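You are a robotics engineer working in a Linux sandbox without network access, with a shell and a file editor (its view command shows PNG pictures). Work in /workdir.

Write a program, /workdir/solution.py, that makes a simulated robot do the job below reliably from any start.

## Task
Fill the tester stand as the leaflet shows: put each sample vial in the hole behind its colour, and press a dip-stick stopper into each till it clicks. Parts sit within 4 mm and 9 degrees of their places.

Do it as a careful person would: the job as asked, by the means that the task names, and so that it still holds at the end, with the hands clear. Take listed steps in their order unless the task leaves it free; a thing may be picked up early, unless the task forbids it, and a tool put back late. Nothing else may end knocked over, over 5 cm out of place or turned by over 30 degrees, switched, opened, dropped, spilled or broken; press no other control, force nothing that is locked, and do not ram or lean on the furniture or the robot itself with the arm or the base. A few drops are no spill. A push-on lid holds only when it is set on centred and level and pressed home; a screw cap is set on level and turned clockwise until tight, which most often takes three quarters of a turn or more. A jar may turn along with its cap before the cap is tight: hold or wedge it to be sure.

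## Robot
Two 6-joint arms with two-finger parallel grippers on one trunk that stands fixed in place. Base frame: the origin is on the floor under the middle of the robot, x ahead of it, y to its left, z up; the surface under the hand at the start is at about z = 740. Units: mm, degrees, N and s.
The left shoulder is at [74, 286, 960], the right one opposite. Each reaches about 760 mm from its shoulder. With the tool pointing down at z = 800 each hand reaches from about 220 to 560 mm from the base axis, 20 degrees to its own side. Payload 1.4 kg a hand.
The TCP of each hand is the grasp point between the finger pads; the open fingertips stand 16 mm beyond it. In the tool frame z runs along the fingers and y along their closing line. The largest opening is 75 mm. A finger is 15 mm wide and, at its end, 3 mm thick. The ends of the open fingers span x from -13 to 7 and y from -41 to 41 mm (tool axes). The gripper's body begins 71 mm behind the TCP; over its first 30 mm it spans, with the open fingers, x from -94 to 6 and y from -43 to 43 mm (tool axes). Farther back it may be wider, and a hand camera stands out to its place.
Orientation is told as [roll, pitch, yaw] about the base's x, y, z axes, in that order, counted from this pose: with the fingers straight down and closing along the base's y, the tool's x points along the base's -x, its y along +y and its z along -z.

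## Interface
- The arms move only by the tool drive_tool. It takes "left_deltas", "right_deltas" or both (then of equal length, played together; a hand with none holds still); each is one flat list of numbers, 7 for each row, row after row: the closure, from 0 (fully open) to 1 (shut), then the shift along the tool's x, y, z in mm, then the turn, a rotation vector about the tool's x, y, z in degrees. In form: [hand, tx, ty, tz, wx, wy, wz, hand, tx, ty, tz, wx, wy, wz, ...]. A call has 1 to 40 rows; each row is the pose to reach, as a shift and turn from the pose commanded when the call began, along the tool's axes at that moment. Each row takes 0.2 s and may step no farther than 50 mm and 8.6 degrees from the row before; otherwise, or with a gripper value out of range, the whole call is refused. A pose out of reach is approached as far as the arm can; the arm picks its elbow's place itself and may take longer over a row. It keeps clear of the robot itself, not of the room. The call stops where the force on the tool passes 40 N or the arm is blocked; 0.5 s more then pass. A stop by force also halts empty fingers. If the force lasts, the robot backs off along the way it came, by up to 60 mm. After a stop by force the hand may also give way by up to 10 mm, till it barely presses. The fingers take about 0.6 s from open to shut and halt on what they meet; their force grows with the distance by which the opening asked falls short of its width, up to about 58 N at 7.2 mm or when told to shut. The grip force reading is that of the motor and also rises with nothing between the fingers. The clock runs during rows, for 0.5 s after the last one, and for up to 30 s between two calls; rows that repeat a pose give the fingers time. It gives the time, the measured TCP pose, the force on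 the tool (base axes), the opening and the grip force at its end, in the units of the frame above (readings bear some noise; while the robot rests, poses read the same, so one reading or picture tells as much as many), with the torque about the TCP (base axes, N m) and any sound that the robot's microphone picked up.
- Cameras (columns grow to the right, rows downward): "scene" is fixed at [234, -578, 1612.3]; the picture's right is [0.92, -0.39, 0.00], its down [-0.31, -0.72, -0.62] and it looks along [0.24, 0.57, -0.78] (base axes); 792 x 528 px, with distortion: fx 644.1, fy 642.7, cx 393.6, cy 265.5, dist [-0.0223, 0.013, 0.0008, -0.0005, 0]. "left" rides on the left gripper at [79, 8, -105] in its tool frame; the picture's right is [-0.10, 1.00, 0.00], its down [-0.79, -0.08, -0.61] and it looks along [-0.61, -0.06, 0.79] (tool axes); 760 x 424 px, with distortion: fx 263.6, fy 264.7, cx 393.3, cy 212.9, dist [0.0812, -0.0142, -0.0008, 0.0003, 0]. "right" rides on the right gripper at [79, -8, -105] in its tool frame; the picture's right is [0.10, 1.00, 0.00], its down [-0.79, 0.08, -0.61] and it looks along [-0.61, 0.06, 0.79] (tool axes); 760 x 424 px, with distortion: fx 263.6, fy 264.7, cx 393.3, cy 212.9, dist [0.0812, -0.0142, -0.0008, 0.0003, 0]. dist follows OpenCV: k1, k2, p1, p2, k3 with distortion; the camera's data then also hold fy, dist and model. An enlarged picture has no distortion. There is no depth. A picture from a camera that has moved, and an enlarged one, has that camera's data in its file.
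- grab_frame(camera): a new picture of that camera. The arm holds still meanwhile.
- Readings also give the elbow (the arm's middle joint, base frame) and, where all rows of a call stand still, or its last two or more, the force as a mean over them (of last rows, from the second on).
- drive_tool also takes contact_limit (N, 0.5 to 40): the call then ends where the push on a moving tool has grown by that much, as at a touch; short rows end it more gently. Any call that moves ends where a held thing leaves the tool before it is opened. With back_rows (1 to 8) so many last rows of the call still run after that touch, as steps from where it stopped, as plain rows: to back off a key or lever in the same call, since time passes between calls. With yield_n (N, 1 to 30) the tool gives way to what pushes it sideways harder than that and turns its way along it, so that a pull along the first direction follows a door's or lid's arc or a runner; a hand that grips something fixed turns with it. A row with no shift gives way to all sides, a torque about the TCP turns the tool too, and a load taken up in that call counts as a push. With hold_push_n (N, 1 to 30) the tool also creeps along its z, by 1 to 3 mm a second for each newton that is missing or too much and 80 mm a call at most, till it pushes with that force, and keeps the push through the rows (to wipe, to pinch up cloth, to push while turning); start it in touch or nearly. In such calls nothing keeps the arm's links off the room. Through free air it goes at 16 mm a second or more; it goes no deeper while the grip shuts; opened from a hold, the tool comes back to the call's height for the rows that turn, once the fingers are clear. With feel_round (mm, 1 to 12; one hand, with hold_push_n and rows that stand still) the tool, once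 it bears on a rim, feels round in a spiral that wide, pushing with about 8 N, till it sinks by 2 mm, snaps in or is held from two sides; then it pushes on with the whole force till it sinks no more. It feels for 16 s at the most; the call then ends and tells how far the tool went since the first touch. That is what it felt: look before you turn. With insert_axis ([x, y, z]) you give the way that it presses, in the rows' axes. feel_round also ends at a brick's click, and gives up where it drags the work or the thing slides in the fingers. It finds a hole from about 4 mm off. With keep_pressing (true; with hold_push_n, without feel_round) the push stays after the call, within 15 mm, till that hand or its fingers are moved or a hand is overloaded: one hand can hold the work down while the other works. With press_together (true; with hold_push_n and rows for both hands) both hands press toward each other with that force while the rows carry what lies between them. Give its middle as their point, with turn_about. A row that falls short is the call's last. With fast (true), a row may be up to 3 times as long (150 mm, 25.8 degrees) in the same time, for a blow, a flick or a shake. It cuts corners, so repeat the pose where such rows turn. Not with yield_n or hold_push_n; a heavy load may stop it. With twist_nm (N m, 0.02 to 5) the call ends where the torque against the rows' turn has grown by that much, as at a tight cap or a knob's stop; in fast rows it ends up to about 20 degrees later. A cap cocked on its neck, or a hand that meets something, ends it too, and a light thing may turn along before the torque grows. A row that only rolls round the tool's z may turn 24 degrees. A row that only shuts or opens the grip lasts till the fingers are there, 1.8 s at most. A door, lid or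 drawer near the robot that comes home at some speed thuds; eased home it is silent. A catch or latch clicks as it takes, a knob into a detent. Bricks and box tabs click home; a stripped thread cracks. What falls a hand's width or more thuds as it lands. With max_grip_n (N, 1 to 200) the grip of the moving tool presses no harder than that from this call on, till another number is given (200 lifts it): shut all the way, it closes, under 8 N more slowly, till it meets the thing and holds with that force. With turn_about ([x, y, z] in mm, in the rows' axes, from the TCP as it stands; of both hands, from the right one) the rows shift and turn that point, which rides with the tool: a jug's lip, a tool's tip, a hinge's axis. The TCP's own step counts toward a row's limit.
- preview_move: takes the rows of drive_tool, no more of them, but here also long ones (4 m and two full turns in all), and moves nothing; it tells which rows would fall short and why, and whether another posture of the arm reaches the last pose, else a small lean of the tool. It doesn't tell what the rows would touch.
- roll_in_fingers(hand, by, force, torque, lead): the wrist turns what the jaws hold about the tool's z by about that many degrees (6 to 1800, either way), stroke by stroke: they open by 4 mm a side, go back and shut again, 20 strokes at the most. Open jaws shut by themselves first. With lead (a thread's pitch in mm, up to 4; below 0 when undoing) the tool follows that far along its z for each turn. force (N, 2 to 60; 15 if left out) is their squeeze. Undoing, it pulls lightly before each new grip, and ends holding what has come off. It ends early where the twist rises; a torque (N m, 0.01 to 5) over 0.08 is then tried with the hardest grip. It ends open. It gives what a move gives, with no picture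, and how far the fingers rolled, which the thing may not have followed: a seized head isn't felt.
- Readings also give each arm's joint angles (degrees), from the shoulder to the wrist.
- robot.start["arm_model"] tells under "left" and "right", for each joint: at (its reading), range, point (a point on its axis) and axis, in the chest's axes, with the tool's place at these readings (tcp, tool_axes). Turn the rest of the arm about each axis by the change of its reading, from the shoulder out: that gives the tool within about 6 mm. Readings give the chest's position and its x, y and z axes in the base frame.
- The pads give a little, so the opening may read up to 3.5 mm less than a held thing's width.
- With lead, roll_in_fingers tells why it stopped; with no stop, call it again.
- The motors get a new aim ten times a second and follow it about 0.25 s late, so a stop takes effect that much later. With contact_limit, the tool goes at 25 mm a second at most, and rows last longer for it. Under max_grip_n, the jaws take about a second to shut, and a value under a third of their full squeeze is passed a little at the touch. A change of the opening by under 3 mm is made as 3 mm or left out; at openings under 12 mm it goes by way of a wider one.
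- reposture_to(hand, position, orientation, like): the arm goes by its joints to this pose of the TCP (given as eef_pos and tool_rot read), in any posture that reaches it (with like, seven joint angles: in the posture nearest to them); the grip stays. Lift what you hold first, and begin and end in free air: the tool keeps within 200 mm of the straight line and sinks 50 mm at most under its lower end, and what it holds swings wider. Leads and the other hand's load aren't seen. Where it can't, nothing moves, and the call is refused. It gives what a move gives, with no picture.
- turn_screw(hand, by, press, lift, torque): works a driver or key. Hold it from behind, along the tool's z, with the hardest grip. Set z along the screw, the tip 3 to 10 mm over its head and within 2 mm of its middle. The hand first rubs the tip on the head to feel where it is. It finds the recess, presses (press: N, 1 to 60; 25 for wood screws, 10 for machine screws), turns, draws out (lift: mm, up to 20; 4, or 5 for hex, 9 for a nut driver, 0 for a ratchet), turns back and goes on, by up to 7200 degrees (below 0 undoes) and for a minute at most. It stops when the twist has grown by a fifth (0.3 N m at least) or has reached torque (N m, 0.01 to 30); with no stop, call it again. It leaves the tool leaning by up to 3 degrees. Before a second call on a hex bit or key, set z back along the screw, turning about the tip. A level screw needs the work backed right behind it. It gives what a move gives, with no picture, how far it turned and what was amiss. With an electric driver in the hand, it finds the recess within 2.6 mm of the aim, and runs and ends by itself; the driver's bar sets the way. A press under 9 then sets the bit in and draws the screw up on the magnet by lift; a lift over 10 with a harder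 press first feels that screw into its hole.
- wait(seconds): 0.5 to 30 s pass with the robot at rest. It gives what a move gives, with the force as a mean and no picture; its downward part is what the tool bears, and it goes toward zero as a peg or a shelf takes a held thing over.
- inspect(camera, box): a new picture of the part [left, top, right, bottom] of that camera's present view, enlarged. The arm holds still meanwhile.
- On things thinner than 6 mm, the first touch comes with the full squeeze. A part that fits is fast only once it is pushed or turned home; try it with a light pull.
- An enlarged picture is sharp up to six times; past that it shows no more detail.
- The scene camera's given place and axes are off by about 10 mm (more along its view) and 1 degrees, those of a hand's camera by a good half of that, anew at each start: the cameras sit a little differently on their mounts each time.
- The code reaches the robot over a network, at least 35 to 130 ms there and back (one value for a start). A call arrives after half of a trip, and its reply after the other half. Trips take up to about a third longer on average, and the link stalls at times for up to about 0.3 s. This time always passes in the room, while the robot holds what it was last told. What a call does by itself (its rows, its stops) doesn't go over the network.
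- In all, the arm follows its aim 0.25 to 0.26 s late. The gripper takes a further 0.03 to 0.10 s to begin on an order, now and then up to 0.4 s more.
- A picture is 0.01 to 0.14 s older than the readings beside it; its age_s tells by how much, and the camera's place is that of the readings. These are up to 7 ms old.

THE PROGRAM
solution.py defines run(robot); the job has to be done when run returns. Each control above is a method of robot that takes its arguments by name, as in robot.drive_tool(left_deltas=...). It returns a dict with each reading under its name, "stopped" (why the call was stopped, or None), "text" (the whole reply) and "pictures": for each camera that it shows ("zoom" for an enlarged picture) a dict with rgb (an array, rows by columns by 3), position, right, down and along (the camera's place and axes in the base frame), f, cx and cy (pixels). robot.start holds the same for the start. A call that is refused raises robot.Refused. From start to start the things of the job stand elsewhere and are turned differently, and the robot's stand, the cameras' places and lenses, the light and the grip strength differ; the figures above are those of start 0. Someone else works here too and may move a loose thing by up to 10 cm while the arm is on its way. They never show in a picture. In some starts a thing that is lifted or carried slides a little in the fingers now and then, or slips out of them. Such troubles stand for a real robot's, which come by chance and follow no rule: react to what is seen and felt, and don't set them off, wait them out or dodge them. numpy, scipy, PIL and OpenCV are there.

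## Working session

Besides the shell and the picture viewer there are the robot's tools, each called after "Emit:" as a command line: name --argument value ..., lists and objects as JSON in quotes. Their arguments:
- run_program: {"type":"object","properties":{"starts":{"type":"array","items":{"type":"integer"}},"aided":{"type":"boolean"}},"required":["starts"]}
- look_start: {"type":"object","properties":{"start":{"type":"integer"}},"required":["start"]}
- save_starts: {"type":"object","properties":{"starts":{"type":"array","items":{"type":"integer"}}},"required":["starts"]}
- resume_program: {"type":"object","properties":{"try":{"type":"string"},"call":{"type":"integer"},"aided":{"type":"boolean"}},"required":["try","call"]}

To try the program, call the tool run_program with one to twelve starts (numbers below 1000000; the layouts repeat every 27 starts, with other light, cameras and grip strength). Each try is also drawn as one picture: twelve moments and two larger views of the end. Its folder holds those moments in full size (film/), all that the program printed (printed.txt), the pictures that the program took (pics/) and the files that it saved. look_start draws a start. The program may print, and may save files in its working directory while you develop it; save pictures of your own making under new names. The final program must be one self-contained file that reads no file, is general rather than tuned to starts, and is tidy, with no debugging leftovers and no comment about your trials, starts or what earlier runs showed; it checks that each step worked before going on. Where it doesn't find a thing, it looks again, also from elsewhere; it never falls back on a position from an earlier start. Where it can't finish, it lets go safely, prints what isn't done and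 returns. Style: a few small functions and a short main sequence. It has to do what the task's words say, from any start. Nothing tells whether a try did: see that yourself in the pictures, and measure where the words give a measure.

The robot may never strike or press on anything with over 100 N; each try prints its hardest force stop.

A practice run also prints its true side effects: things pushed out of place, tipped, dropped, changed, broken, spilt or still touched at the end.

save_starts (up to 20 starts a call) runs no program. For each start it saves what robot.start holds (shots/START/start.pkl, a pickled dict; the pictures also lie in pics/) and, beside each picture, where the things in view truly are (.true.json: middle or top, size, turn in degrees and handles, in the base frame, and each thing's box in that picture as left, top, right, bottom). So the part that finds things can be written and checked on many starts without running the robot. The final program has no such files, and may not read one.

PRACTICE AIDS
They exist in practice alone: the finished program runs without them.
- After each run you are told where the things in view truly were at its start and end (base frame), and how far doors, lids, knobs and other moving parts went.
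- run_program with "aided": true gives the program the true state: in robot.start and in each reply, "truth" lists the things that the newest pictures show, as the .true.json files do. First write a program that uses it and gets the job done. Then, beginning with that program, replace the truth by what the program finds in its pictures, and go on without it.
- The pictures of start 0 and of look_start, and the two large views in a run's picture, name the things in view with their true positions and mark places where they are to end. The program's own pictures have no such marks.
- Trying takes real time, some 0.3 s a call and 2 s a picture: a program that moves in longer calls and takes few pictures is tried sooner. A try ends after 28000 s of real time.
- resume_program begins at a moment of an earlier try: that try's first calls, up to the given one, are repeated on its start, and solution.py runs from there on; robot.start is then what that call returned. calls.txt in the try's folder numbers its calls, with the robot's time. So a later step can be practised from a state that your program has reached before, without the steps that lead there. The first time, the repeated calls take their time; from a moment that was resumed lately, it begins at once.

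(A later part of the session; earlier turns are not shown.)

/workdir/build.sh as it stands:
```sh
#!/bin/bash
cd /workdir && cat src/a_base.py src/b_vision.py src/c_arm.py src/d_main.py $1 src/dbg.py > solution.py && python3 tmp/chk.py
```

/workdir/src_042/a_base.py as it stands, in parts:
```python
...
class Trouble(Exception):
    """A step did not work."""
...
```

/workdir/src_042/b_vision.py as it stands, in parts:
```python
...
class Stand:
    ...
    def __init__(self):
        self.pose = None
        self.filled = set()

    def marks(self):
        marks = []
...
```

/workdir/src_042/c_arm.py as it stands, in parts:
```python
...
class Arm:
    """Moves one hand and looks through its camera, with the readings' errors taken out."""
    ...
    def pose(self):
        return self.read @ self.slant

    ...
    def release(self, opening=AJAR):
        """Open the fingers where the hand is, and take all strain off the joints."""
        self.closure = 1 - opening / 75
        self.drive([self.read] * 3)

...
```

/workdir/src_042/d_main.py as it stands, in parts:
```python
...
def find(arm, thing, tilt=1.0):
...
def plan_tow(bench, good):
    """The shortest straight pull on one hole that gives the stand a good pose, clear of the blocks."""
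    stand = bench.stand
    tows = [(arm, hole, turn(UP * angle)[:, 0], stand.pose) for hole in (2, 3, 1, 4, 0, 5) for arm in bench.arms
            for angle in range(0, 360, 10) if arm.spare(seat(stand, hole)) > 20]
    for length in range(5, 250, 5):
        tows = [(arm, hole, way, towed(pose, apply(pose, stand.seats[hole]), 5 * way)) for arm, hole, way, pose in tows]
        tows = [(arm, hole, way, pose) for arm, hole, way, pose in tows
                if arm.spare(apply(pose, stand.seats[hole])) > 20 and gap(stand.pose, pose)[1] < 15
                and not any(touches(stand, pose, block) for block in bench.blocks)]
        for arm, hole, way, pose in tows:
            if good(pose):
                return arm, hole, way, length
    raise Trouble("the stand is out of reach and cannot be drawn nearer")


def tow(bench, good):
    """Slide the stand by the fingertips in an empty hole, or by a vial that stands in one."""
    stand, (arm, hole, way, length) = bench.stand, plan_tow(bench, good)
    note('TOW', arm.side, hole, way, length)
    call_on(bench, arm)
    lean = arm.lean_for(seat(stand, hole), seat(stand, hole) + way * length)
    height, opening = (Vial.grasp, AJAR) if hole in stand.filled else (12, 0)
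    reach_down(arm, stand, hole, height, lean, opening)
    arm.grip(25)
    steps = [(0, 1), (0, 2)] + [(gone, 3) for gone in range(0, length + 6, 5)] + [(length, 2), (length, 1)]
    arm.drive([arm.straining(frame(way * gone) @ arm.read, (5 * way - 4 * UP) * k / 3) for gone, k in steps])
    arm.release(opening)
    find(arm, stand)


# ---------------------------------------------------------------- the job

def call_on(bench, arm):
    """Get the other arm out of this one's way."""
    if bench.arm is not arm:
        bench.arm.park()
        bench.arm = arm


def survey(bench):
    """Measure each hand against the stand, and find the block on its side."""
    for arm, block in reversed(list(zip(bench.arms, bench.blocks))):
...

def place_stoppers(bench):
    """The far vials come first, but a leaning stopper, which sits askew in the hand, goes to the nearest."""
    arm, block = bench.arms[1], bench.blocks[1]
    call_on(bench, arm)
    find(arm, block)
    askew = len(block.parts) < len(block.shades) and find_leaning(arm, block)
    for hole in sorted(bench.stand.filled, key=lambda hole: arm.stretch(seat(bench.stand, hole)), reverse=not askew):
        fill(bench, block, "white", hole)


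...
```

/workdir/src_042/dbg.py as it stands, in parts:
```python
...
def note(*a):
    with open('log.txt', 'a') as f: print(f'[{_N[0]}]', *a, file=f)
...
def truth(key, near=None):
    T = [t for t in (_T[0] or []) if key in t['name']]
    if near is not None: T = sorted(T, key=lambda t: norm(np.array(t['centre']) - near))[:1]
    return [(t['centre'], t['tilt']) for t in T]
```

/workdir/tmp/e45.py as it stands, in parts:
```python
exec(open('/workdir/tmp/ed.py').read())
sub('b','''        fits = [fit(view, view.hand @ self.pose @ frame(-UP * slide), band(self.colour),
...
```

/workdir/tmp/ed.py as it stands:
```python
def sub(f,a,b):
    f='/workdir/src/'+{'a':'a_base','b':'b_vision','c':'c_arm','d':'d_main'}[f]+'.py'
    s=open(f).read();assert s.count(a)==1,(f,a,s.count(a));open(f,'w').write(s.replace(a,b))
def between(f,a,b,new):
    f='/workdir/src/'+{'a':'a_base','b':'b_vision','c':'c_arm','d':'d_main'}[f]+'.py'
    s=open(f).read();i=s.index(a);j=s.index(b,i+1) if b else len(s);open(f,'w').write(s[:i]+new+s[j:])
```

Emit:
run_program --starts '[18920,33318,60007,83,2189,7370,12345,45678,222222,345678,654321,888890]'

```text
start 18920: the program ran to its end; ended at 506 s after 423 calls; force stops 0; side effects: none; picture: runs/042_start18920/film.png
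truly, at the start (base frame, mm): marble tester stand middle [530.0, 13.0, 753.0], turned -109.0 degrees; pink sample vial middle [398.0, 152.0, 768.0], turned -62.0 degrees; green sample vial middle [382.0, 100.0, 768.0], turned -62.0 degrees; yellow sample vial middle [380.0, 185.0, 768.0], turned -62.0 degrees; purple sample vial middle [346.0, 167.0, 768.0], turned -62.0 degrees; orange sample vial middle [416.0, 118.0, 768.0], turned -62.0 degrees; blue sample vial middle [364.0, 134.0, 768.0], turned -62.0 degrees; dip-stick stopper middle [530.0, -158.0, 772.0], turned -77.0 degrees; dip-stick stopper middle [538.0, -195.0, 772.0], turned -77.0 degrees; dip-stick stopper middle [534.0, -256.0, 772.0], turned 33.0 degrees; dip-stick stopper middle [567.0, -149.0, 772.0], turned -77.0 degrees; dip-stick stopper middle [576.0, -186.0, 772.0], turned -77.0 degrees; dip-stick stopper middle [584.0, -224.0, 772.0], turned -77.0 degrees; vial block middle [381.0, 143.0, 748.0], turned -62.0 degrees; yellow roll-on bottle middle [445.0, -460.0, 773.0], turned -90.0 degrees; purple roll-on bottle middle [445.0, -404.0, 773.0], turned -90.0 degrees
truly, at the end (base frame, mm): marble tester stand middle [530.0, 13.0, 753.0], turned -109.0 degrees; pink sample vial middle [567.0, 90.0, 771.0], turned -60.0 degrees; green sample vial middle [555.0, 57.0, 771.0], turned -55.0 degrees; yellow sample vial middle [545.0, 26.0, 771.0], turned -70.0 degrees; purple sample vial middle [534.0, -7.0, 771.0], turned -72.0 degrees; orange sample vial middle [523.0, -39.0, 771.0], turned -73.0 degrees; blue sample vial middle [512.0, -71.0, 771.0], turned -72.0 degrees; dip-stick stopper middle [523.0, -39.0, 781.0], turned -64.0 degrees; dip-stick stopper middle [534.0, -7.0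, 781.0], turned -57.0 degrees; dip-stick stopper middle [512.0, -71.0, 781.0], turned 32.0 degrees; dip-stick stopper middle [545.0, 26.0, 781.0], turned -59.0 degrees; dip-stick stopper middle [555.0, 57.0, 781.0], turned -53.0 degrees; dip-stick stopper middle [567.0, 90.0, 781.0], turned -46.0 degrees; blue roll-on bottle middle [445.0, -348.0, 773.0], turned -90.0 degrees; purple roll-on bottle middle [445.0, -404.0, 773.0], turned -90.0 degrees; yellow roll-on bottle middle [445.0, -460.0, 773.0], turned -90.0 degrees

start 33318: the program ran to its end; ended at 512 s after 424 calls; force stops 0; side effects: none; picture: runs/042_start33318/film.png
truly, at the start (base frame, mm): marble tester stand middle [492.0, -86.0, 753.0], turned 161.0 degrees; pink sample vial middle [511.0, 185.0, 768.0], turned -60.0 degrees; green sample vial middle [497.0, 133.0, 768.0], turned -60.0 degrees; yellow sample vial middle [492.0, 218.0, 768.0], turned -60.0 degrees; purple sample vial middle [459.0, 199.0, 768.0], turned -60.0 degrees; orange sample vial middle [530.0, 152.0, 768.0], turned -60.0 degrees; blue sample vial middle [478.0, 166.0, 768.0], turned -60.0 degrees; dip-stick stopper middle [404.0, -239.0, 772.0], turned -67.0 degrees; dip-stick stopper middle [419.0, -274.0, 772.0], turned -67.0 degrees; dip-stick stopper middle [434.0, -309.0, 772.0], turned -67.0 degrees; dip-stick stopper middle [439.0, -224.0, 772.0], turned -67.0 degrees; dip-stick stopper middle [454.0, -259.0, 772.0], turned -67.0 degrees; dip-stick stopper middle [469.0, -294.0, 772.0], turned -67.0 degrees; stopper block middle [437.0, -267.0, 763.0], turned -67.0 degrees; blue roll-on bottle middle [445.0, -398.0, 773.0], turned -90.0 degrees; red roll-on bottle middle [505.0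, -398.0, 773.0], turned -90.0 degrees
truly, at the end (base frame, mm): marble tester stand middle [475.0, -69.0, 753.0], turned 162.0 degrees; pink sample vial middle [552.0, -104.0, 771.0], turned -87.0 degrees; green sample vial middle [520.0, -94.0, 771.0], turned -79.0 degrees; yellow sample vial middle [487.0, -84.0, 771.0], turned -93.0 degrees; purple sample vial middle [455.0, -73.0, 771.0], turned -90.0 degrees; orange sample vial middle [423.0, -62.0, 771.0], turned -87.0 degrees; blue sample vial middle [390.0, -52.0, 771.0], turned -86.0 degrees; dip-stick stopper middle [552.0, -104.0, 781.0], turned -56.0 degrees; dip-stick stopper middle [520.0, -94.0, 781.0], turned -48.0 degrees; dip-stick stopper middle [487.0, -84.0, 781.0], turned -38.0 degrees; dip-stick stopper middle [455.0, -73.0, 781.0], turned -48.0 degrees; dip-stick stopper middle [423.0, -62.0, 781.0], turned -41.0 degrees; dip-stick stopper middle [390.0, -52.0, 781.0], turned -30.0 degrees; blue roll-on bottle middle [445.0, -398.0, 773.0], turned -90.0 degrees; stopper block middle [436.0, -265.0, 763.0], turned -67.0 degrees; purple roll-on bottle middle [445.0, -454.0, 773.0], turned -90.0 degrees

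start 60007: the program ran to its end; ended at 542 s after 448 calls; force stops 0; side effects: none; picture: runs/042_start60007/film.png
truly, at the start (base frame, mm): marble tester stand middle [530.0, -57.0, 753.0], turned -12.0 degrees; pink sample vial middle [590.0, 117.0, 768.0], turned -70.0 degrees; green sample vial middle [567.0, 68.0, 768.0], turned -70.0 degrees; yellow sample vial middle [576.0, 152.0, 768.0], turned -70.0 degrees; purple sample vial middle [541.0, 139.0, 768.0], turned -70.0 degrees; orange sample vial middle [603.0, 81.0, 768.0], turned -70.0 degrees; blue sample vial middle [554.0, 104.0, 768.0], turned -70.0 degrees; dip-stick stopper middle [461.0, -207.0, 772.0], turned -85.0 degrees; dip-stick stopper middle [465.0, -245.0, 772.0], turned -85.0 degrees; dip-stick stopper middle [468.0, -283.0, 772.0], turned -85.0 degrees; dip-stick stopper middle [499.0, -204.0, 772.0], turned -85.0 degrees; dip-stick stopper middle [503.0, -242.0, 772.0], turned -85.0 degrees; dip-stick stopper middle [506.0, -280.0, 772.0], turned -85.0 degrees; stopper block middle [484.0, -244.0, 763.0], turned -85.0 degrees; blue roll-on bottle middle [545.0, -398.0, 773.0], turned -90.0 degrees; purple roll-on bottle middle [545.0, -454.0, 773.0], turned -90.0 degrees
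truly, at the end (base frame, mm): marble tester stand middle [530.0, -57.0, 753.0], turned -12.0 degrees; pink sample vial middle [449.0, -30.0, 771.0], turned -89.0 degrees; green sample vial middle [482.0, -37.0, 771.0], turned -78.0 degrees; yellow sample vial middle [515.0, -44.0, 771.0], turned -90.0 degrees; purple sample vial middle [548.0, -51.0, 771.0], turned -86.0 degrees; orange sample vial middle [581.0, -58.0, 771.0], turned -80.0 degrees; blue sample vial middle [615.0, -65.0, 771.0], turned -86.0 degrees; dip-stick stopper middle [548.0, -51.0, 781.0], turned -71.0 degrees; dip-stick stopper middle [581.0, -58.0, 781.0], turned -68.0 degrees; dip-stick stopper middle [615.0, -65.0, 781.0], turned -64.0 degrees; dip-stick stopper middle [449.0, -30.0, 781.0], turned -63.0 degrees; dip-stick stopper middle [482.0, -37.0, 781.0], turned -61.0 degrees; dip-stick stopper middle [515.0, -44.0, 781.0], turned -58.0 degrees; stopper block middle [483.0, -244.0, 763.0], turned -85.0 degrees; blue roll-on bottle middle [545.0, -398.0, 773.0], turned -90.0 degrees; purple roll-on bottle middle [545.0, -454.0, 773.0], turned -90.0 degrees

start 83: the program ran to its end; ended at 528 s after 440 calls; force stops 0; side effects: none; picture: runs/042_start83/film.png
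truly, at the start (base frame, mm): marble tester stand middle [518.0, 64.0, 753.0], turned -27.0 degrees; pink sample vial middle [605.0, 252.0, 768.0], turned -99.0 degrees; green sample vial middle [562.0, 220.0, 768.0], turned -99.0 degrees; yellow sample vial middle [611.0, 290.0, 768.0], turned -99.0 degrees; purple sample vial middle [573.0, 295.0, 768.0], turned -99.0 degrees; orange sample vial middle [599.0, 214.0, 768.0], turned -99.0 degrees; blue sample vial middle [567.0, 258.0, 768.0], turned -99.0 degrees; dip-stick stopper middle [521.0, -64.0, 772.0], turned -106.0 degrees; dip-stick stopper middle [511.0, -101.0, 772.0], turned -106.0 degrees; dip-stick stopper middle [500.0, -137.0, 772.0], turned -106.0 degrees; dip-stick stopper middle [558.0, -75.0, 772.0], turned -106.0 degrees; dip-stick stopper middle [547.0, -112.0, 772.0], turned -106.0 degrees; dip-stick stopper middle [536.0, -148.0, 772.0], turned -106.0 degrees; yellow roll-on bottle middle [545.0, -410.0, 773.0], turned -90.0 degrees; purple roll-on bottle middle [545.0, -354.0, 773.0], turned -90.0 degrees; vial block middle [586.0, 255.0, 748.0], turned -99.0 degrees
truly, at the end (base frame, mm): marble tester stand middle [518.0, 64.0, 753.0], turned -27.0 degrees; pink sample vial middle [447.0, 112.0, 771.0], turned -119.0 degrees; green sample vial middle [477.0, 96.0, 771.0], turned -114.0 degrees; yellow sample vial middle [507.0, 80.0, 771.0], turned -124.0 degrees; purple sample vial middle [537.0, 65.0, 771.0], turned -130.0 degrees; orange sample vial middle [567.0, 49.0, 771.0], turned -116.0 degrees; blue sample vial middle [597.0, 33.0, 771.0], turned -117.0 degrees; dip-stick stopper middle [507.0, 80.0, 781.0], turned -93.0 degrees; dip-stick stopper middle [567.0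, 49.0, 781.0], turned -96.0 degrees; dip-stick stopper middle [597.0, 33.0, 781.0], turned -94.0 degrees; dip-stick stopper middle [447.0, 112.0, 781.0], turned -84.0 degrees; dip-stick stopper middle [477.0, 96.0, 781.0], turned -83.0 degrees; dip-stick stopper middle [537.0, 65.0, 781.0], turned -89.0 degrees; purple roll-on bottle middle [545.0, -354.0, 773.0], turned -90.0 degrees; yellow roll-on bottle middle [545.0, -410.0, 773.0], turned -90.0 degrees; blue roll-on bottle middle [545.0, -298.0, 773.0], turned -90.0 degrees

start 2189: the program ran to its end; ended at 590 s after 460 calls; force stops 0; side effects: none; picture: runs/042_start2189/film.png
truly, at the start (base frame, mm): marble tester stand middle [518.0, 64.0, 753.0], turned -27.0 degrees; pink sample vial middle [605.0, 252.0, 768.0], turned -99.0 degrees; green sample vial middle [562.0, 220.0, 768.0], turned -99.0 degrees; yellow sample vial middle [611.0, 289.0, 768.0], turned -99.0 degrees; purple sample vial middle [573.0, 295.0, 768.0], turned -99.0 degrees; orange sample vial middle [599.0, 214.0, 768.0], turned -99.0 degrees; blue sample vial middle [567.0, 258.0, 768.0], turned -99.0 degrees; dip-stick stopper middle [521.0, -65.0, 772.0], turned -107.0 degrees; dip-stick stopper middle [510.0, -101.0, 772.0], turned -107.0 degrees; dip-stick stopper middle [500.0, -138.0, 772.0], turned -107.0 degrees; dip-stick stopper middle [558.0, -75.0, 772.0], turned -107.0 degrees; dip-stick stopper middle [547.0, -112.0, 772.0], turned -107.0 degrees; dip-stick stopper middle [536.0, -148.0, 772.0], turned -107.0 degrees; yellow roll-on bottle middle [545.0, -410.0, 773.0], turned -90.0 degrees; purple roll-on bottle middle [545.0, -354.0, 773.0], turned -90.0 degrees; blue roll-on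 bottle middle [545.0, -298.0, 773.0], turned -90.0 degrees
truly, at the end (base frame, mm): marble tester stand middle [518.0, 64.0, 753.0], turned -27.0 degrees; pink sample vial middle [447.0, 111.0, 771.0], turned -119.0 degrees; green sample vial middle [477.0, 96.0, 771.0], turned -113.0 degrees; yellow sample vial middle [507.0, 80.0, 771.0], turned -125.0 degrees; purple sample vial middle [537.0, 65.0, 771.0], turned -124.0 degrees; orange sample vial middle [567.0, 49.0, 771.0], turned -115.0 degrees; blue sample vial middle [598.0, 33.0, 771.0], turned -119.0 degrees; dip-stick stopper middle [507.0, 80.0, 781.0], turned -93.0 degrees; dip-stick stopper middle [567.0, 49.0, 781.0], turned -101.0 degrees; dip-stick stopper middle [598.0, 33.0, 781.0], turned -94.0 degrees; dip-stick stopper middle [447.0, 111.0, 781.0], turned -85.0 degrees; dip-stick stopper middle [477.0, 96.0, 781.0], turned -83.0 degrees; dip-stick stopper middle [537.0, 65.0, 781.0], turned -86.0 degrees; purple roll-on bottle middle [545.0, -354.0, 773.0], turned -90.0 degrees; blue roll-on bottle middle [545.0, -298.0, 773.0], turned -90.0 degrees; yellow roll-on bottle middle [545.0, -410.0, 773.0], turned -90.0 degrees

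start 7370: the program ran to its end; ended at 512 s after 433 calls; force stops 0; side effects: none; picture: runs/042_start7370/film.png
truly, at the start (base frame, mm): marble tester stand middle [514.0, 97.0, 753.0], turned -147.0 degrees; pink sample vial middle [462.0, 287.0, 768.0], turned -125.0 degrees; green sample vial middle [409.0, 278.0, 768.0], turned -125.0 degrees; yellow sample vial middle [484.0, 318.0, 768.0], turned -125.0 degrees; purple sample vial middle [453.0, 340.0, 768.0], turned -125.0 degrees; orange sample vial middle [440.0, 256.0, 768.0], turned -125.0 degrees; blue sample vial middle [431.0, 309.0, 768.0], turned -125.0 degrees; dip-stick stopper middle [477.0, -58.0, 772.0], turned -59.0 degrees; dip-stick stopper middle [497.0, -91.0, 772.0], turned -59.0 degrees; dip-stick stopper middle [517.0, -123.0, 772.0], turned -59.0 degrees; dip-stick stopper middle [510.0, -38.0, 772.0], turned -59.0 degrees; dip-stick stopper middle [529.0, -71.0, 772.0], turned -59.0 degrees; dip-stick stopper middle [549.0, -103.0, 772.0], turned -59.0 degrees; yellow roll-on bottle middle [495.0, -360.0, 773.0], turned -90.0 degrees; blue roll-on bottle middle [495.0, -248.0, 773.0], turned -90.0 degrees; green roll-on bottle middle [555.0, -360.0, 773.0], turned -90.0 degrees
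truly, at the end (base frame, mm): marble tester stand middle [515.0, 97.0, 753.0], turned -147.0 degrees; pink sample vial middle [591.0, 136.0, 771.0], turned -138.0 degrees; green sample vial middle [562.0, 117.0, 771.0], turned -142.0 degrees; yellow sample vial middle [534.0, 98.0, 771.0], turned -151.0 degrees; purple sample vial middle [507.0, 80.0, 771.0], turned -157.0 degrees; orange sample vial middle [477.0, 61.0, 771.0], turned -148.0 degrees; blue sample vial middle [449.0, 43.0, 771.0], turned -158.0 degrees; dip-stick stopper middle [591.0, 136.0, 781.0], turned -36.0 degrees; dip-stick stopper middle [534.0, 98.0, 781.0], turned -45.0 degrees; dip-stick stopper middle [507.0, 80.0, 781.0], turned -40.0 degrees; dip-stick stopper middle [562.0, 117.0, 781.0], turned -42.0 degrees; dip-stick stopper middle [477.0, 61.0, 781.0], turned -44.0 degrees; dip-stick stopper middle [449.0, 43.0, 781.0], turned -39.0 degrees; vial block middle [445.0, 298.0, 748.0], turned -125.0 degrees; yellow roll-on bottle middle [495.0, -360.0, 773.0], turned -90.0 degrees; purple roll-on bottle middle [495.0, -304.0, 773.0], turned -90.0 degrees

start 12345: the program ran to its end; ended at 604 s after 472 calls; force stops 0; side effects: none; picture: runs/042_start12345/film.png
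truly, at the start (base frame, mm): marble tester stand middle [678.0, 77.0, 753.0], turned -22.0 degrees; pink sample vial middle [579.0, 272.0, 768.0], turned -96.0 degrees; green sample vial middle [537.0, 239.0, 768.0], turned -96.0 degrees; yellow sample vial middle [583.0, 310.0, 768.0], turned -96.0 degrees; purple sample vial middle [545.0, 314.0, 768.0], turned -96.0 degrees; orange sample vial middle [575.0, 235.0, 768.0], turned -96.0 degrees; blue sample vial middle [541.0, 276.0, 768.0], turned -96.0 degrees; dip-stick stopper middle [519.0, -71.0, 772.0], turned -110.0 degrees; dip-stick stopper middle [506.0, -107.0, 772.0], turned -110.0 degrees; dip-stick stopper middle [493.0, -143.0, 772.0], turned -110.0 degrees; dip-stick stopper middle [554.0, -84.0, 772.0], turned -110.0 degrees; dip-stick stopper middle [542.0, -120.0, 772.0], turned -110.0 degrees; dip-stick stopper middle [529.0, -156.0, 772.0], turned -110.0 degrees; yellow roll-on bottle middle [595.0, -410.0, 773.0], turned -90.0 degrees; purple roll-on bottle middle [595.0, -354.0, 773.0], turned -90.0 degrees; blue roll-on bottle middle [595.0, -298.0, 773.0], turned -90.0 degrees
truly, at the end (base frame, mm): marble tester stand middle [587.0, 109.0, 753.0], turned -20.0 degrees; pink sample vial middle [511.0, 147.0, 771.0], turned -111.0 degrees; green sample vial middle [542.0, 136.0, 771.0], turned -107.0 degrees; yellow sample vial middle [575.0, 124.0, 771.0], turned -117.0 degrees; purple sample vial middle [607.0, 113.0, 771.0], turned -117.0 degrees; orange sample vial middle [639.0, 101.0, 771.0], turned -109.0 degrees; blue sample vial middle [670.0, 89.0, 771.0], turned -112.0 degrees; dip-stick stopper middle [670.0, 89.0, 781.0], turned -89.0 degrees; dip-stick stopper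 middle [639.0, 101.0, 781.0], turned -86.0 degrees; dip-stick stopper middle [607.0, 113.0, 781.0], turned -82.0 degrees; dip-stick stopper middle [575.0, 124.0, 781.0], turned -91.0 degrees; dip-stick stopper middle [511.0, 147.0, 781.0], turned -85.0 degrees; dip-stick stopper middle [542.0, 136.0, 781.0], turned -84.0 degrees; vial block middle [560.0, 274.0, 748.0], turned -96.0 degrees; purple roll-on bottle middle [595.0, -354.0, 773.0], turned -90.0 degrees; yellow roll-on bottle middle [595.0, -410.0, 773.0], turned -90.0 degrees

start 45678: the program ran to its end; ended at 550 s after 424 calls; force stops 0; side effects: none; picture: runs/042_start45678/film.png
truly, at the start (base frame, mm): marble tester stand middle [531.0, 71.0, 753.0], turned 173.0 degrees; pink sample vial middle [537.0, 235.0, 768.0], turned -90.0 degrees; green sample vial middle [499.0, 197.0, 768.0], turned -90.0 degrees; yellow sample vial middle [537.0, 273.0, 768.0], turned -90.0 degrees; purple sample vial middle [499.0, 273.0, 768.0], turned -90.0 degrees; orange sample vial middle [537.0, 197.0, 768.0], turned -90.0 degrees; blue sample vial middle [499.0, 235.0, 768.0], turned -90.0 degrees; dip-stick stopper middle [539.0, -83.0, 772.0], turned -128.0 degrees; dip-stick stopper middle [516.0, -113.0, 772.0], turned -128.0 degrees; dip-stick stopper middle [492.0, -143.0, 772.0], turned -128.0 degrees; dip-stick stopper middle [569.0, -107.0, 772.0], turned -128.0 degrees; dip-stick stopper middle [546.0, -137.0, 772.0], turned -128.0 degrees; dip-stick stopper middle [522.0, -167.0, 772.0], turned -128.0 degrees; yellow roll-on bottle middle [445.0, -410.0, 773.0], turned -90.0 degrees; purple roll-on bottle middle [445.0, -354.0, 773.0], turned -90.0 degrees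; blue roll-on bottle middle [445.0, -298.0, 773.0], turned -90.0 degrees
truly, at the end (base frame, mm): marble tester stand middle [531.0, 71.0, 753.0], turned 173.0 degrees; pink sample vial middle [613.0, 50.0, 771.0], turned -103.0 degrees; green sample vial middle [580.0, 55.0, 771.0], turned -102.0 degrees; yellow sample vial middle [547.0, 59.0, 771.0], turned -94.0 degrees; purple sample vial middle [512.0, 63.0, 771.0], turned -115.0 degrees; orange sample vial middle [478.0, 68.0, 771.0], turned -104.0 degrees; blue sample vial middle [445.0, 72.0, 771.0], turned -112.0 degrees; dip-stick stopper middle [613.0, 50.0, 781.0], turned -113.0 degrees; dip-stick stopper middle [512.0, 63.0, 781.0], turned -112.0 degrees; dip-stick stopper middle [580.0, 55.0, 781.0], turned -114.0 degrees; dip-stick stopper middle [445.0, 72.0, 781.0], turned -105.0 degrees; dip-stick stopper middle [478.0, 68.0, 781.0], turned -106.0 degrees; dip-stick stopper middle [547.0, 59.0, 781.0], turned -108.0 degrees; purple roll-on bottle middle [445.0, -354.0, 773.0], turned -90.0 degrees; yellow roll-on bottle middle [445.0, -410.0, 773.0], turned -90.0 degrees; blue roll-on bottle middle [445.0, -298.0, 773.0], turned -90.0 degrees

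start 222222: the program ran to its end; ended at 536 s after 442 calls; force stops 0; side effects: none; picture: runs/042_start222222/film.png
truly, at the start (base frame, mm): marble tester stand middle [571.0, 41.0, 753.0], turned 26.0 degrees; pink sample vial middle [482.0, 190.0, 768.0], turned -91.0 degrees; green sample vial middle [443.0, 153.0, 768.0], turned -91.0 degrees; yellow sample vial middle [483.0, 228.0, 768.0], turned -91.0 degrees; purple sample vial middle [445.0, 229.0, 768.0], turned -91.0 degrees; orange sample vial middle [481.0, 152.0, 768.0], turned -91.0 degrees; blue sample vial middle [444.0, 191.0, 768.0], turned -91.0 degrees; dip-stick stopper middle [496.0, -188.0, 772.0], turned -66.0 degrees; dip-stick stopper middle [511.0, -222.0, 772.0], turned -66.0 degrees; dip-stick stopper middle [526.0, -257.0, 772.0], turned -66.0 degrees; dip-stick stopper middle [530.0, -172.0, 772.0], turned -66.0 degrees; dip-stick stopper middle [546.0, -207.0, 772.0], turned -66.0 degrees; dip-stick stopper middle [561.0, -242.0, 772.0], turned -66.0 degrees; yellow roll-on bottle middle [445.0, -460.0, 773.0], turned -90.0 degrees; purple roll-on bottle middle [445.0, -404.0, 773.0], turned -90.0 degrees; blue roll-on bottle middle [445.0, -348.0, 773.0], turned -90.0 degrees
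truly, at the end (base frame, mm): marble tester stand middle [553.0, 35.0, 753.0], turned 27.0 degrees; pink sample vial middle [473.0, 5.0, 771.0], turned -110.0 degrees; green sample vial middle [502.0, 20.0, 771.0], turned -102.0 degrees; yellow sample vial middle [533.0, 36.0, 771.0], turned -108.0 degrees; purple sample vial middle [563.0, 51.0, 771.0], turned -105.0 degrees; orange sample vial middle [593.0, 66.0, 771.0], turned -96.0 degrees; blue sample vial middle [625.0, 82.0, 771.0], turned -94.0 degrees; dip-stick stopper middle [625.0, 82.0, 781.0], turned -37.0 degrees; dip-stick stopper middle [593.0, 66.0, 781.0], turned -41.0 degrees; dip-stick stopper middle [563.0, 51.0, 781.0], turned -36.0 degrees; dip-stick stopper middle [533.0, 36.0, 781.0], turned -45.0 degrees; dip-stick stopper middle [502.0, 20.0, 781.0], turned -40.0 degrees; dip-stick stopper middle [473.0, 5.0, 781.0], turned -36.0 degrees; blue roll-on bottle middle [445.0, -348.0, 773.0], turned -90.0 degrees; purple roll-on bottle middle [445.0, -404.0, 773.0], turned -90.0 degrees; yellow roll-on bottle middle [445.0, -460.0, 773.0], turned -90.0 degrees

start 345678: the program ran to its end; ended at 587 s after 462 calls; force stops 0; side effects: none; picture: runs/042_start345678/film.png
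truly, at the start (base frame, mm): marble tester stand middle [610.0, 67.0, 753.0], turned 16.0 degrees; pink sample vial middle [541.0, 232.0, 768.0], turned -96.0 degrees; green sample vial middle [499.0, 198.0, 768.0], turned -96.0 degrees; yellow sample vial middle [545.0, 270.0, 768.0], turned -96.0 degrees; purple sample vial middle [507.0, 274.0, 768.0], turned -96.0 degrees; orange sample vial middle [537.0, 194.0, 768.0], turned -96.0 degrees; blue sample vial middle [503.0, 236.0, 768.0], turned -96.0 degrees; dip-stick stopper middle [487.0, -51.0, 772.0], turned -72.0 degrees; dip-stick stopper middle [499.0, -87.0, 772.0], turned -72.0 degrees; dip-stick stopper middle [510.0, -123.0, 772.0], turned -72.0 degrees; dip-stick stopper middle [523.0, -39.0, 772.0], turned -72.0 degrees; dip-stick stopper middle [535.0, -75.0, 772.0], turned -72.0 degrees; dip-stick stopper middle [546.0, -111.0, 772.0], turned -72.0 degrees; yellow roll-on bottle middle [495.0, -410.0, 773.0], turned -90.0 degrees; purple roll-on bottle middle [495.0, -354.0, 773.0], turned -90.0 degrees; blue roll-on bottle middle [495.0, -298.0, 773.0], turned -90.0 degrees
truly, at the end (base frame, mm): marble tester stand middle [598.0, 78.0, 753.0], turned 18.0 degrees; pink sample vial middle [514.0, 61.0, 771.0], turned -115.0 degrees; green sample vial middle [547.0, 72.0, 771.0], turned -106.0 degrees; yellow sample vial middle [578.0, 83.0, 771.0], turned -116.0 degrees; purple sample vial middle [611.0, 93.0, 771.0], turned -112.0 degrees; orange sample vial middle [643.0, 103.0, 771.0], turned -102.0 degrees; blue sample vial middle [675.0, 114.0, 771.0], turned -104.0 degrees; dip-stick stopper middle [675.0, 114.0, 781.0], turned -49.0 degrees; dip-stick stopper middle [611.0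, 93.0, 781.0], turned -55.0 degrees; dip-stick stopper middle [547.0, 72.0, 781.0], turned -56.0 degrees; dip-stick stopper middle [643.0, 103.0, 781.0], turned -54.0 degrees; dip-stick stopper middle [578.0, 83.0, 781.0], turned -56.0 degrees; dip-stick stopper middle [514.0, 61.0, 781.0], turned -55.0 degrees; purple roll-on bottle middle [495.0, -354.0, 773.0], turned -90.0 degrees; yellow roll-on bottle middle [495.0, -410.0, 773.0], turned -90.0 degrees; blue roll-on bottle middle [495.0, -298.0, 773.0], turned -90.0 degrees

start 654321: the program ran to its end; ended at 514 s after 414 calls; force stops 0; side effects: none; picture: runs/042_start654321/film.png
truly, at the start (base frame, mm): marble tester stand middle [545.0, -69.0, 753.0], turned 22.0 degrees; pink sample vial middle [534.0, 103.0, 768.0], turned -92.0 degrees; green sample vial middle [495.0, 66.0, 768.0], turned -92.0 degrees; yellow sample vial middle [535.0, 141.0, 768.0], turned -92.0 degrees; purple sample vial middle [497.0, 142.0, 768.0], turned -92.0 degrees; orange sample vial middle [533.0, 65.0, 768.0], turned -92.0 degrees; blue sample vial middle [496.0, 104.0, 768.0], turned -92.0 degrees; dip-stick stopper middle [545.0, -193.0, 772.0], turned -82.0 degrees; dip-stick stopper middle [550.0, -231.0, 772.0], turned -82.0 degrees; dip-stick stopper middle [555.0, -269.0, 772.0], turned -82.0 degrees; dip-stick stopper middle [583.0, -188.0, 772.0], turned -82.0 degrees; dip-stick stopper middle [588.0, -226.0, 772.0], turned -82.0 degrees; dip-stick stopper middle [593.0, -263.0, 772.0], turned -82.0 degrees; vial block middle [515.0, 103.0, 748.0], turned -92.0 degrees; stopper block middle [569.0, -228.0, 763.0], turned -82.0 degrees; blue roll-on bottle middle [495.0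, -448.0, 773.0], turned -90.0 degrees
truly, at the end (base frame, mm): marble tester stand middle [545.0, -69.0, 753.0], turned 22.0 degrees; pink sample vial middle [462.0, -92.0, 771.0], turned -114.0 degrees; green sample vial middle [494.0, -79.0, 771.0], turned -105.0 degrees; yellow sample vial middle [525.0, -66.0, 771.0], turned -111.0 degrees; purple sample vial middle [557.0, -54.0, 771.0], turned -106.0 degrees; orange sample vial middle [588.0, -40.0, 771.0], turned -99.0 degrees; blue sample vial middle [620.0, -27.0, 771.0], turned -108.0 degrees; dip-stick stopper middle [588.0, -40.0, 781.0], turned -69.0 degrees; dip-stick stopper middle [620.0, -27.0, 781.0], turned -63.0 degrees; dip-stick stopper middle [557.0, -54.0, 781.0], turned -59.0 degrees; dip-stick stopper middle [494.0, -79.0, 781.0], turned -68.0 degrees; dip-stick stopper middle [525.0, -66.0, 781.0], turned -63.0 degrees; dip-stick stopper middle [462.0, -92.0, 781.0], turned -58.0 degrees; blue roll-on bottle middle [495.0, -448.0, 773.0], turned -90.0 degrees; purple roll-on bottle middle [495.0, -504.0, 773.0], turned -90.0 degrees; red roll-on bottle middle [555.0, -448.0, 773.0], turned -90.0 degrees

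start 888890: the program ran to its end; ended at 505 s after 408 calls; force stops 0; side effects: none; picture: runs/042_start888890/film.png
truly, at the start (base frame, mm): marble tester stand middle [469.0, -7.0, 753.0], turned 136.0 degrees; pink sample vial middle [570.0, 200.0, 768.0], turned -55.0 degrees; green sample vial middle [560.0, 147.0, 768.0], turned -55.0 degrees; yellow sample vial middle [548.0, 231.0, 768.0], turned -55.0 degrees; purple sample vial middle [517.0, 209.0, 768.0], turned -55.0 degrees; orange sample vial middle [591.0, 169.0, 768.0], turned -55.0 degrees; blue sample vial middle [538.0, 178.0, 768.0], turned -55.0 degrees; dip-stick stopper middle [578.0, -169.0, 772.0], turned -111.0 degrees; dip-stick stopper middle [565.0, -204.0, 772.0], turned -111.0 degrees; dip-stick stopper middle [552.0, -240.0, 772.0], turned -111.0 degrees; dip-stick stopper middle [614.0, -182.0, 772.0], turned -111.0 degrees; dip-stick stopper middle [601.0, -218.0, 772.0], turned -111.0 degrees; dip-stick stopper middle [587.0, -253.0, 772.0], turned -111.0 degrees; yellow roll-on bottle middle [445.0, -460.0, 773.0], turned -90.0 degrees; purple roll-on bottle middle [445.0, -404.0, 773.0], turned -90.0 degrees; blue roll-on bottle middle [445.0, -348.0, 773.0], turned -90.0 degrees
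truly, at the end (base frame, mm): marble tester stand middle [469.0, -7.0, 753.0], turned 136.0 degrees; pink sample vial middle [523.0, -74.0, 771.0], turned -81.0 degrees; green sample vial middle [498.0, -50.0, 771.0], turned -73.0 degrees; yellow sample vial middle [474.0, -27.0, 771.0], turned -85.0 degrees; purple sample vial middle [449.0, -3.0, 771.0], turned -82.0 degrees; orange sample vial middle [425.0, 21.0, 771.0], turned -78.0 degrees; blue sample vial middle [401.0, 45.0, 771.0], turned -75.0 degrees; dip-stick stopper middle [449.0, -3.0, 781.0], turned -87.0 degrees; dip-stick stopper middle [498.0, -50.0, 781.0], turned -92.0 degrees; dip-stick stopper middle [523.0, -74.0, 781.0], turned -96.0 degrees; dip-stick stopper middle [401.0, 45.0, 781.0], turned -77.0 degrees; dip-stick stopper middle [425.0, 21.0, 781.0], turned -78.0 degrees; dip-stick stopper middle [474.0, -27.0, 781.0], turned -82.0 degrees; blue roll-on bottle middle [445.0, -348.0, 773.0], turned -90.0 degrees; purple roll-on bottle middle [445.0, -404.0, 773.0], turned -90.0 degrees; yellow roll-on bottle middle [445.0, -460.0, 773.0], turned -90.0 degrees
```

View /workdir/runs/042_start12345/film.png

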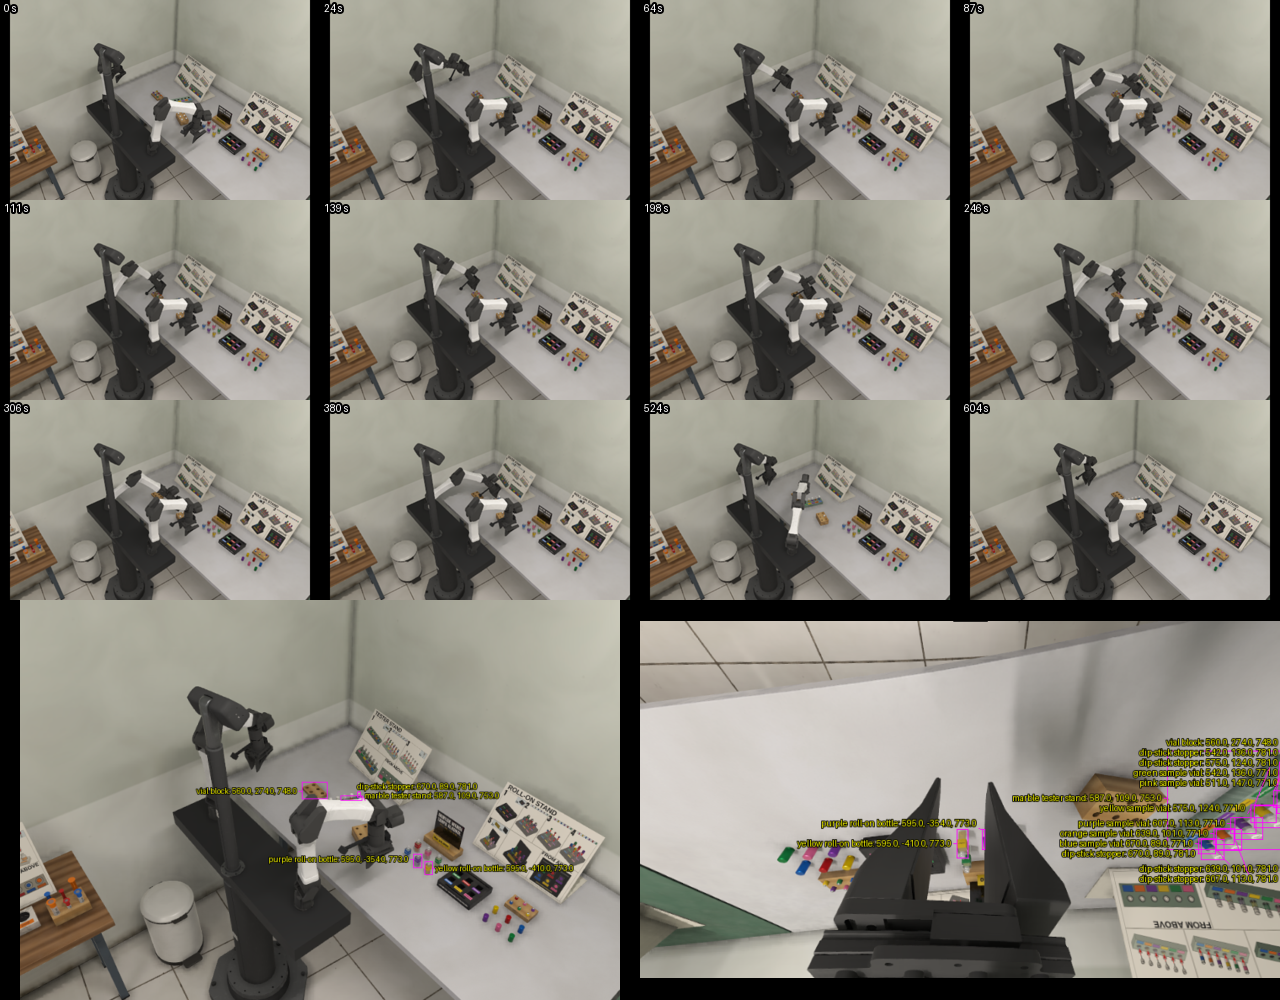

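```bash
cd /workdir && wc -c runs/042_*/printed.txt; ls runs/042_start12345 runs/042_start12345/film; head -c 1500 runs/042_start12345/calls.txt; for d in runs/042_*; do echo $d $(grep -c -i "snap\|click" $d/calls.txt) $(grep -c -i "thud" $d/calls.txt); done
```

```text
0 runs/042_start12345/printed.txt
0 runs/042_start18920/printed.txt
0 runs/042_start2189/printed.txt
0 runs/042_start222222/printed.txt
0 runs/042_start33318/printed.txt
0 runs/042_start345678/printed.txt
0 runs/042_start45678/printed.txt
0 runs/042_start60007/printed.txt
0 runs/042_start654321/printed.txt
0 runs/042_start7370/printed.txt
0 runs/042_start83/printed.txt
0 runs/042_start888890/printed.txt
0 total
runs/042_start12345:
calls.txt
film
film.png
pics
printed.txt
solution.py

runs/042_start12345/film:
00_0s.png
01_24s.png
02_64s.png
03_87s.png
04_111s.png
05_139s.png
06_198s.png
07_246s.png
08_306s.png
09_380s.png
10_524s.png
11_604s.png
1 2.1 s drive_tool
2 5.3 s drive_tool
3 5.5 s inspect
4 7.4 s drive_tool
5 7.6 s inspect
6 9.4 s drive_tool
7 9.6 s inspect
8 12.6 s drive_tool
9 12.7 s grab_frame
10 13.8 s inspect
11 15.0 s drive_tool
12 15.2 s grab_frame
13 16.2 s inspect
14 19.3 s drive_tool
15 22.3 s drive_tool
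16 22.5 s inspect
17 24.4 s drive_tool
18 24.6 s inspect
19 26.4 s drive_tool
20 26.6 s inspect
21 29.5 s drive_tool
22 29.7 s grab_frame
23 30.6 s inspect
24 31.9 s drive_tool
25 32.0 s grab_frame
26 33.1 s inspect
27 36.9 s drive_tool
28 37.0 s inspect
29 39.8 s drive_tool
30 39.9 s inspect
31 41.5 s drive_tool
32 41.6 s inspect
33 43.0 s drive_tool
34 43.2 s inspect
35 44.5 s drive_tool
36 44.7 s inspect
37 46.1 s drive_tool
38 52.4 s drive_tool
39 53.7 s drive_tool
40 56.2 s drive_tool
41 57.9 s drive_tool
42 60.3 s drive_tool
43 60.5 s grab_frame
44 61.4 s inspect
45 64.2 s drive_tool
46 64.3 s inspect
47 66.9 s drive_tool
48 67.0 s inspect
49 68.4 s drive_tool
50 68.5 s inspect
51 70.0 s drive_tool
52 70.2 s inspect
53 71.5 s drive_tool
54 71.7 s inspect
55 74.0 s drive_tool
56 75.5 s drive_tool
57 77.3 s drive_tool
58 79.0 s drive_tool
59 81.3 s drive_tool
60 81.4 s inspect
61 81.9 s inspect
62 84.2 s drive_tool
63 84.4 s inspect
64 86.0 s drive_tool
65 86.1 s inspect
66 87.5 s drive_tool
67 87.6 s inspect
68 90.2 s drive_tool
69 91.5 s drive_tool
70 93.6 s drive_tool
71 95.3 s drive_tool
72 95.4 s inspect
73 98.9 s drive_tool
74 99.0 s inspect
75 101.6 s drive_tool
76 101.7 s inspect
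77 10runs/042_start12345 0 0
runs/042_start18920 0 0
runs/042_start2189 0 0
runs/042_start222222 0 0
runs/042_start33318 0 0
runs/042_start345678 0 0
runs/042_start45678 0 0
runs/042_start60007 0 0
runs/042_start654321 0 0
runs/042_start7370 0 0
runs/042_start83 0 0
runs/042_start888890 0 0
```

```bash
cd /workdir && grep -H TOW runs/02[7-9]_*/log.txt runs/03*/log.txt | sed 's/runs.//; s/.log.txt//' | cut -c1-90; grep -H "pop" runs/0[234]*/log.txt | cut -c1-120 | head
```

```text
029_start24:[26] TOW left 3 [-0.9  0.5  0. ] 20
029_start27:[36] TOW left 2 [-0.3  0.9  0. ] 25
030_start33:[26] TOW left 1 [-0.9  0.3  0. ] 110
030_start33:[238] TOW left 2 [-0.6  0.8  0. ] 20
030_start36:[31] TOW left 2 [-0.9  0.5  0. ] 35
030_start36:[61] TOW left 2 [-0.8  0.6  0. ] 25
030_start36:[89] TOW left 2 [-0.8  0.6  0. ] 25
030_start36:[117] TOW left 2 [-0.8  0.6  0. ] 25
030_start36:[149] TOW left 2 [-0.8  0.6  0. ] 25
030_start39:[254] TOW left 2 [-1.  0.  0.] 20
031_start36:[26] TOW left 2 [-0.8  0.6  0. ] 25
031_start51:[26] TOW left 3 [-0.9  0.5  0. ] 20
032_start36:[26] TOW left 2 [-1.   0.2  0. ] 75
033_start54:[31] TOW left 2 [-0.3  0.9  0. ] 30
033_start60:[26] TOW left 1 [-0.9  0.5  0. ] 115
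033_start60:[213] TOW left 2 [-0.9  0.5  0. ] 20
033_start63:[26] TOW left 3 [-0.9  0.3  0. ] 20
034_start238761:[31] TOW left 2 [-0.5  0.9  0. ] 30
034_start903456:[26] TOW left 2 [-0.9  0.5  0. ] 20
runs/028_start19/log.txt:[295]    !! {'heard': 'pop'}
```

```bash
cd /workdir && cat > tmp/e46.py <<'E'
exec(open('/workdir/tmp/ed.py').read())
sub('b','''        self.filled = set()
''','''        self.filled = set()
        self.drawn = np.zeros(2)      # how far the hands have slid it
''')
sub('d','''    arm.release(opening)
    find(arm, stand)
''','''    arm.release(opening)
    before = stand.pose
    find(arm, stand)
    stand.drawn += (stand.pose - before)[:2, 3]
    note('EVENT drawn', stand.drawn, truth('marble'))


def slide_back(bench):
    """Return a stand that was drawn far to about where it stood."""
    stand = bench.stand
    for _ in range(3):
        if norm(stand.drawn) > 40:
            home = stand.pose[:2, 3] - stand.drawn
            tow(bench, lambda pose: norm(pose[:2, 3] - home) < 20)
''')
sub('d','''    raise Trouble("the stand is out of reach and cannot be drawn nearer")
''','''    raise Trouble("the stand cannot be slid to its place")
''')
sub('d','''        place_stoppers(bench)
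    except''','''        place_stoppers(bench)
        slide_back(bench)
    except''')
E
python3 tmp/e46.py && cat > tmp/x_back.py <<'E'


def run(robot):
    r = robot.wait(seconds=0.5)
    for k, v in _START.items():
        robot.start.setdefault(k, v)
    robot.start['pictures'] = {s: robot.grab_frame(camera=s)['pictures'][s] for s in ('left', 'right')}
    arms = Arm(robot, "left"), Arm(robot, "right")
E
./build.sh
```

```text
(no output)
```

```bash
cd /workdir && cat > tmp/x_back.py <<'E'


_sb = slide_back
def slide_back(bench):
    stand = bench.stand
    for k in range(4):
        there = stand.pose[:2, 3].copy()
        _sb(bench)
        note('EVENT back', truth('marble'), truth('dip'))
        if k < 3:
            tow(bench, lambda pose: norm(pose[:2, 3] - there) < 12)
E
./build.sh tmp/x_back.py
```

```text
(no output)
```

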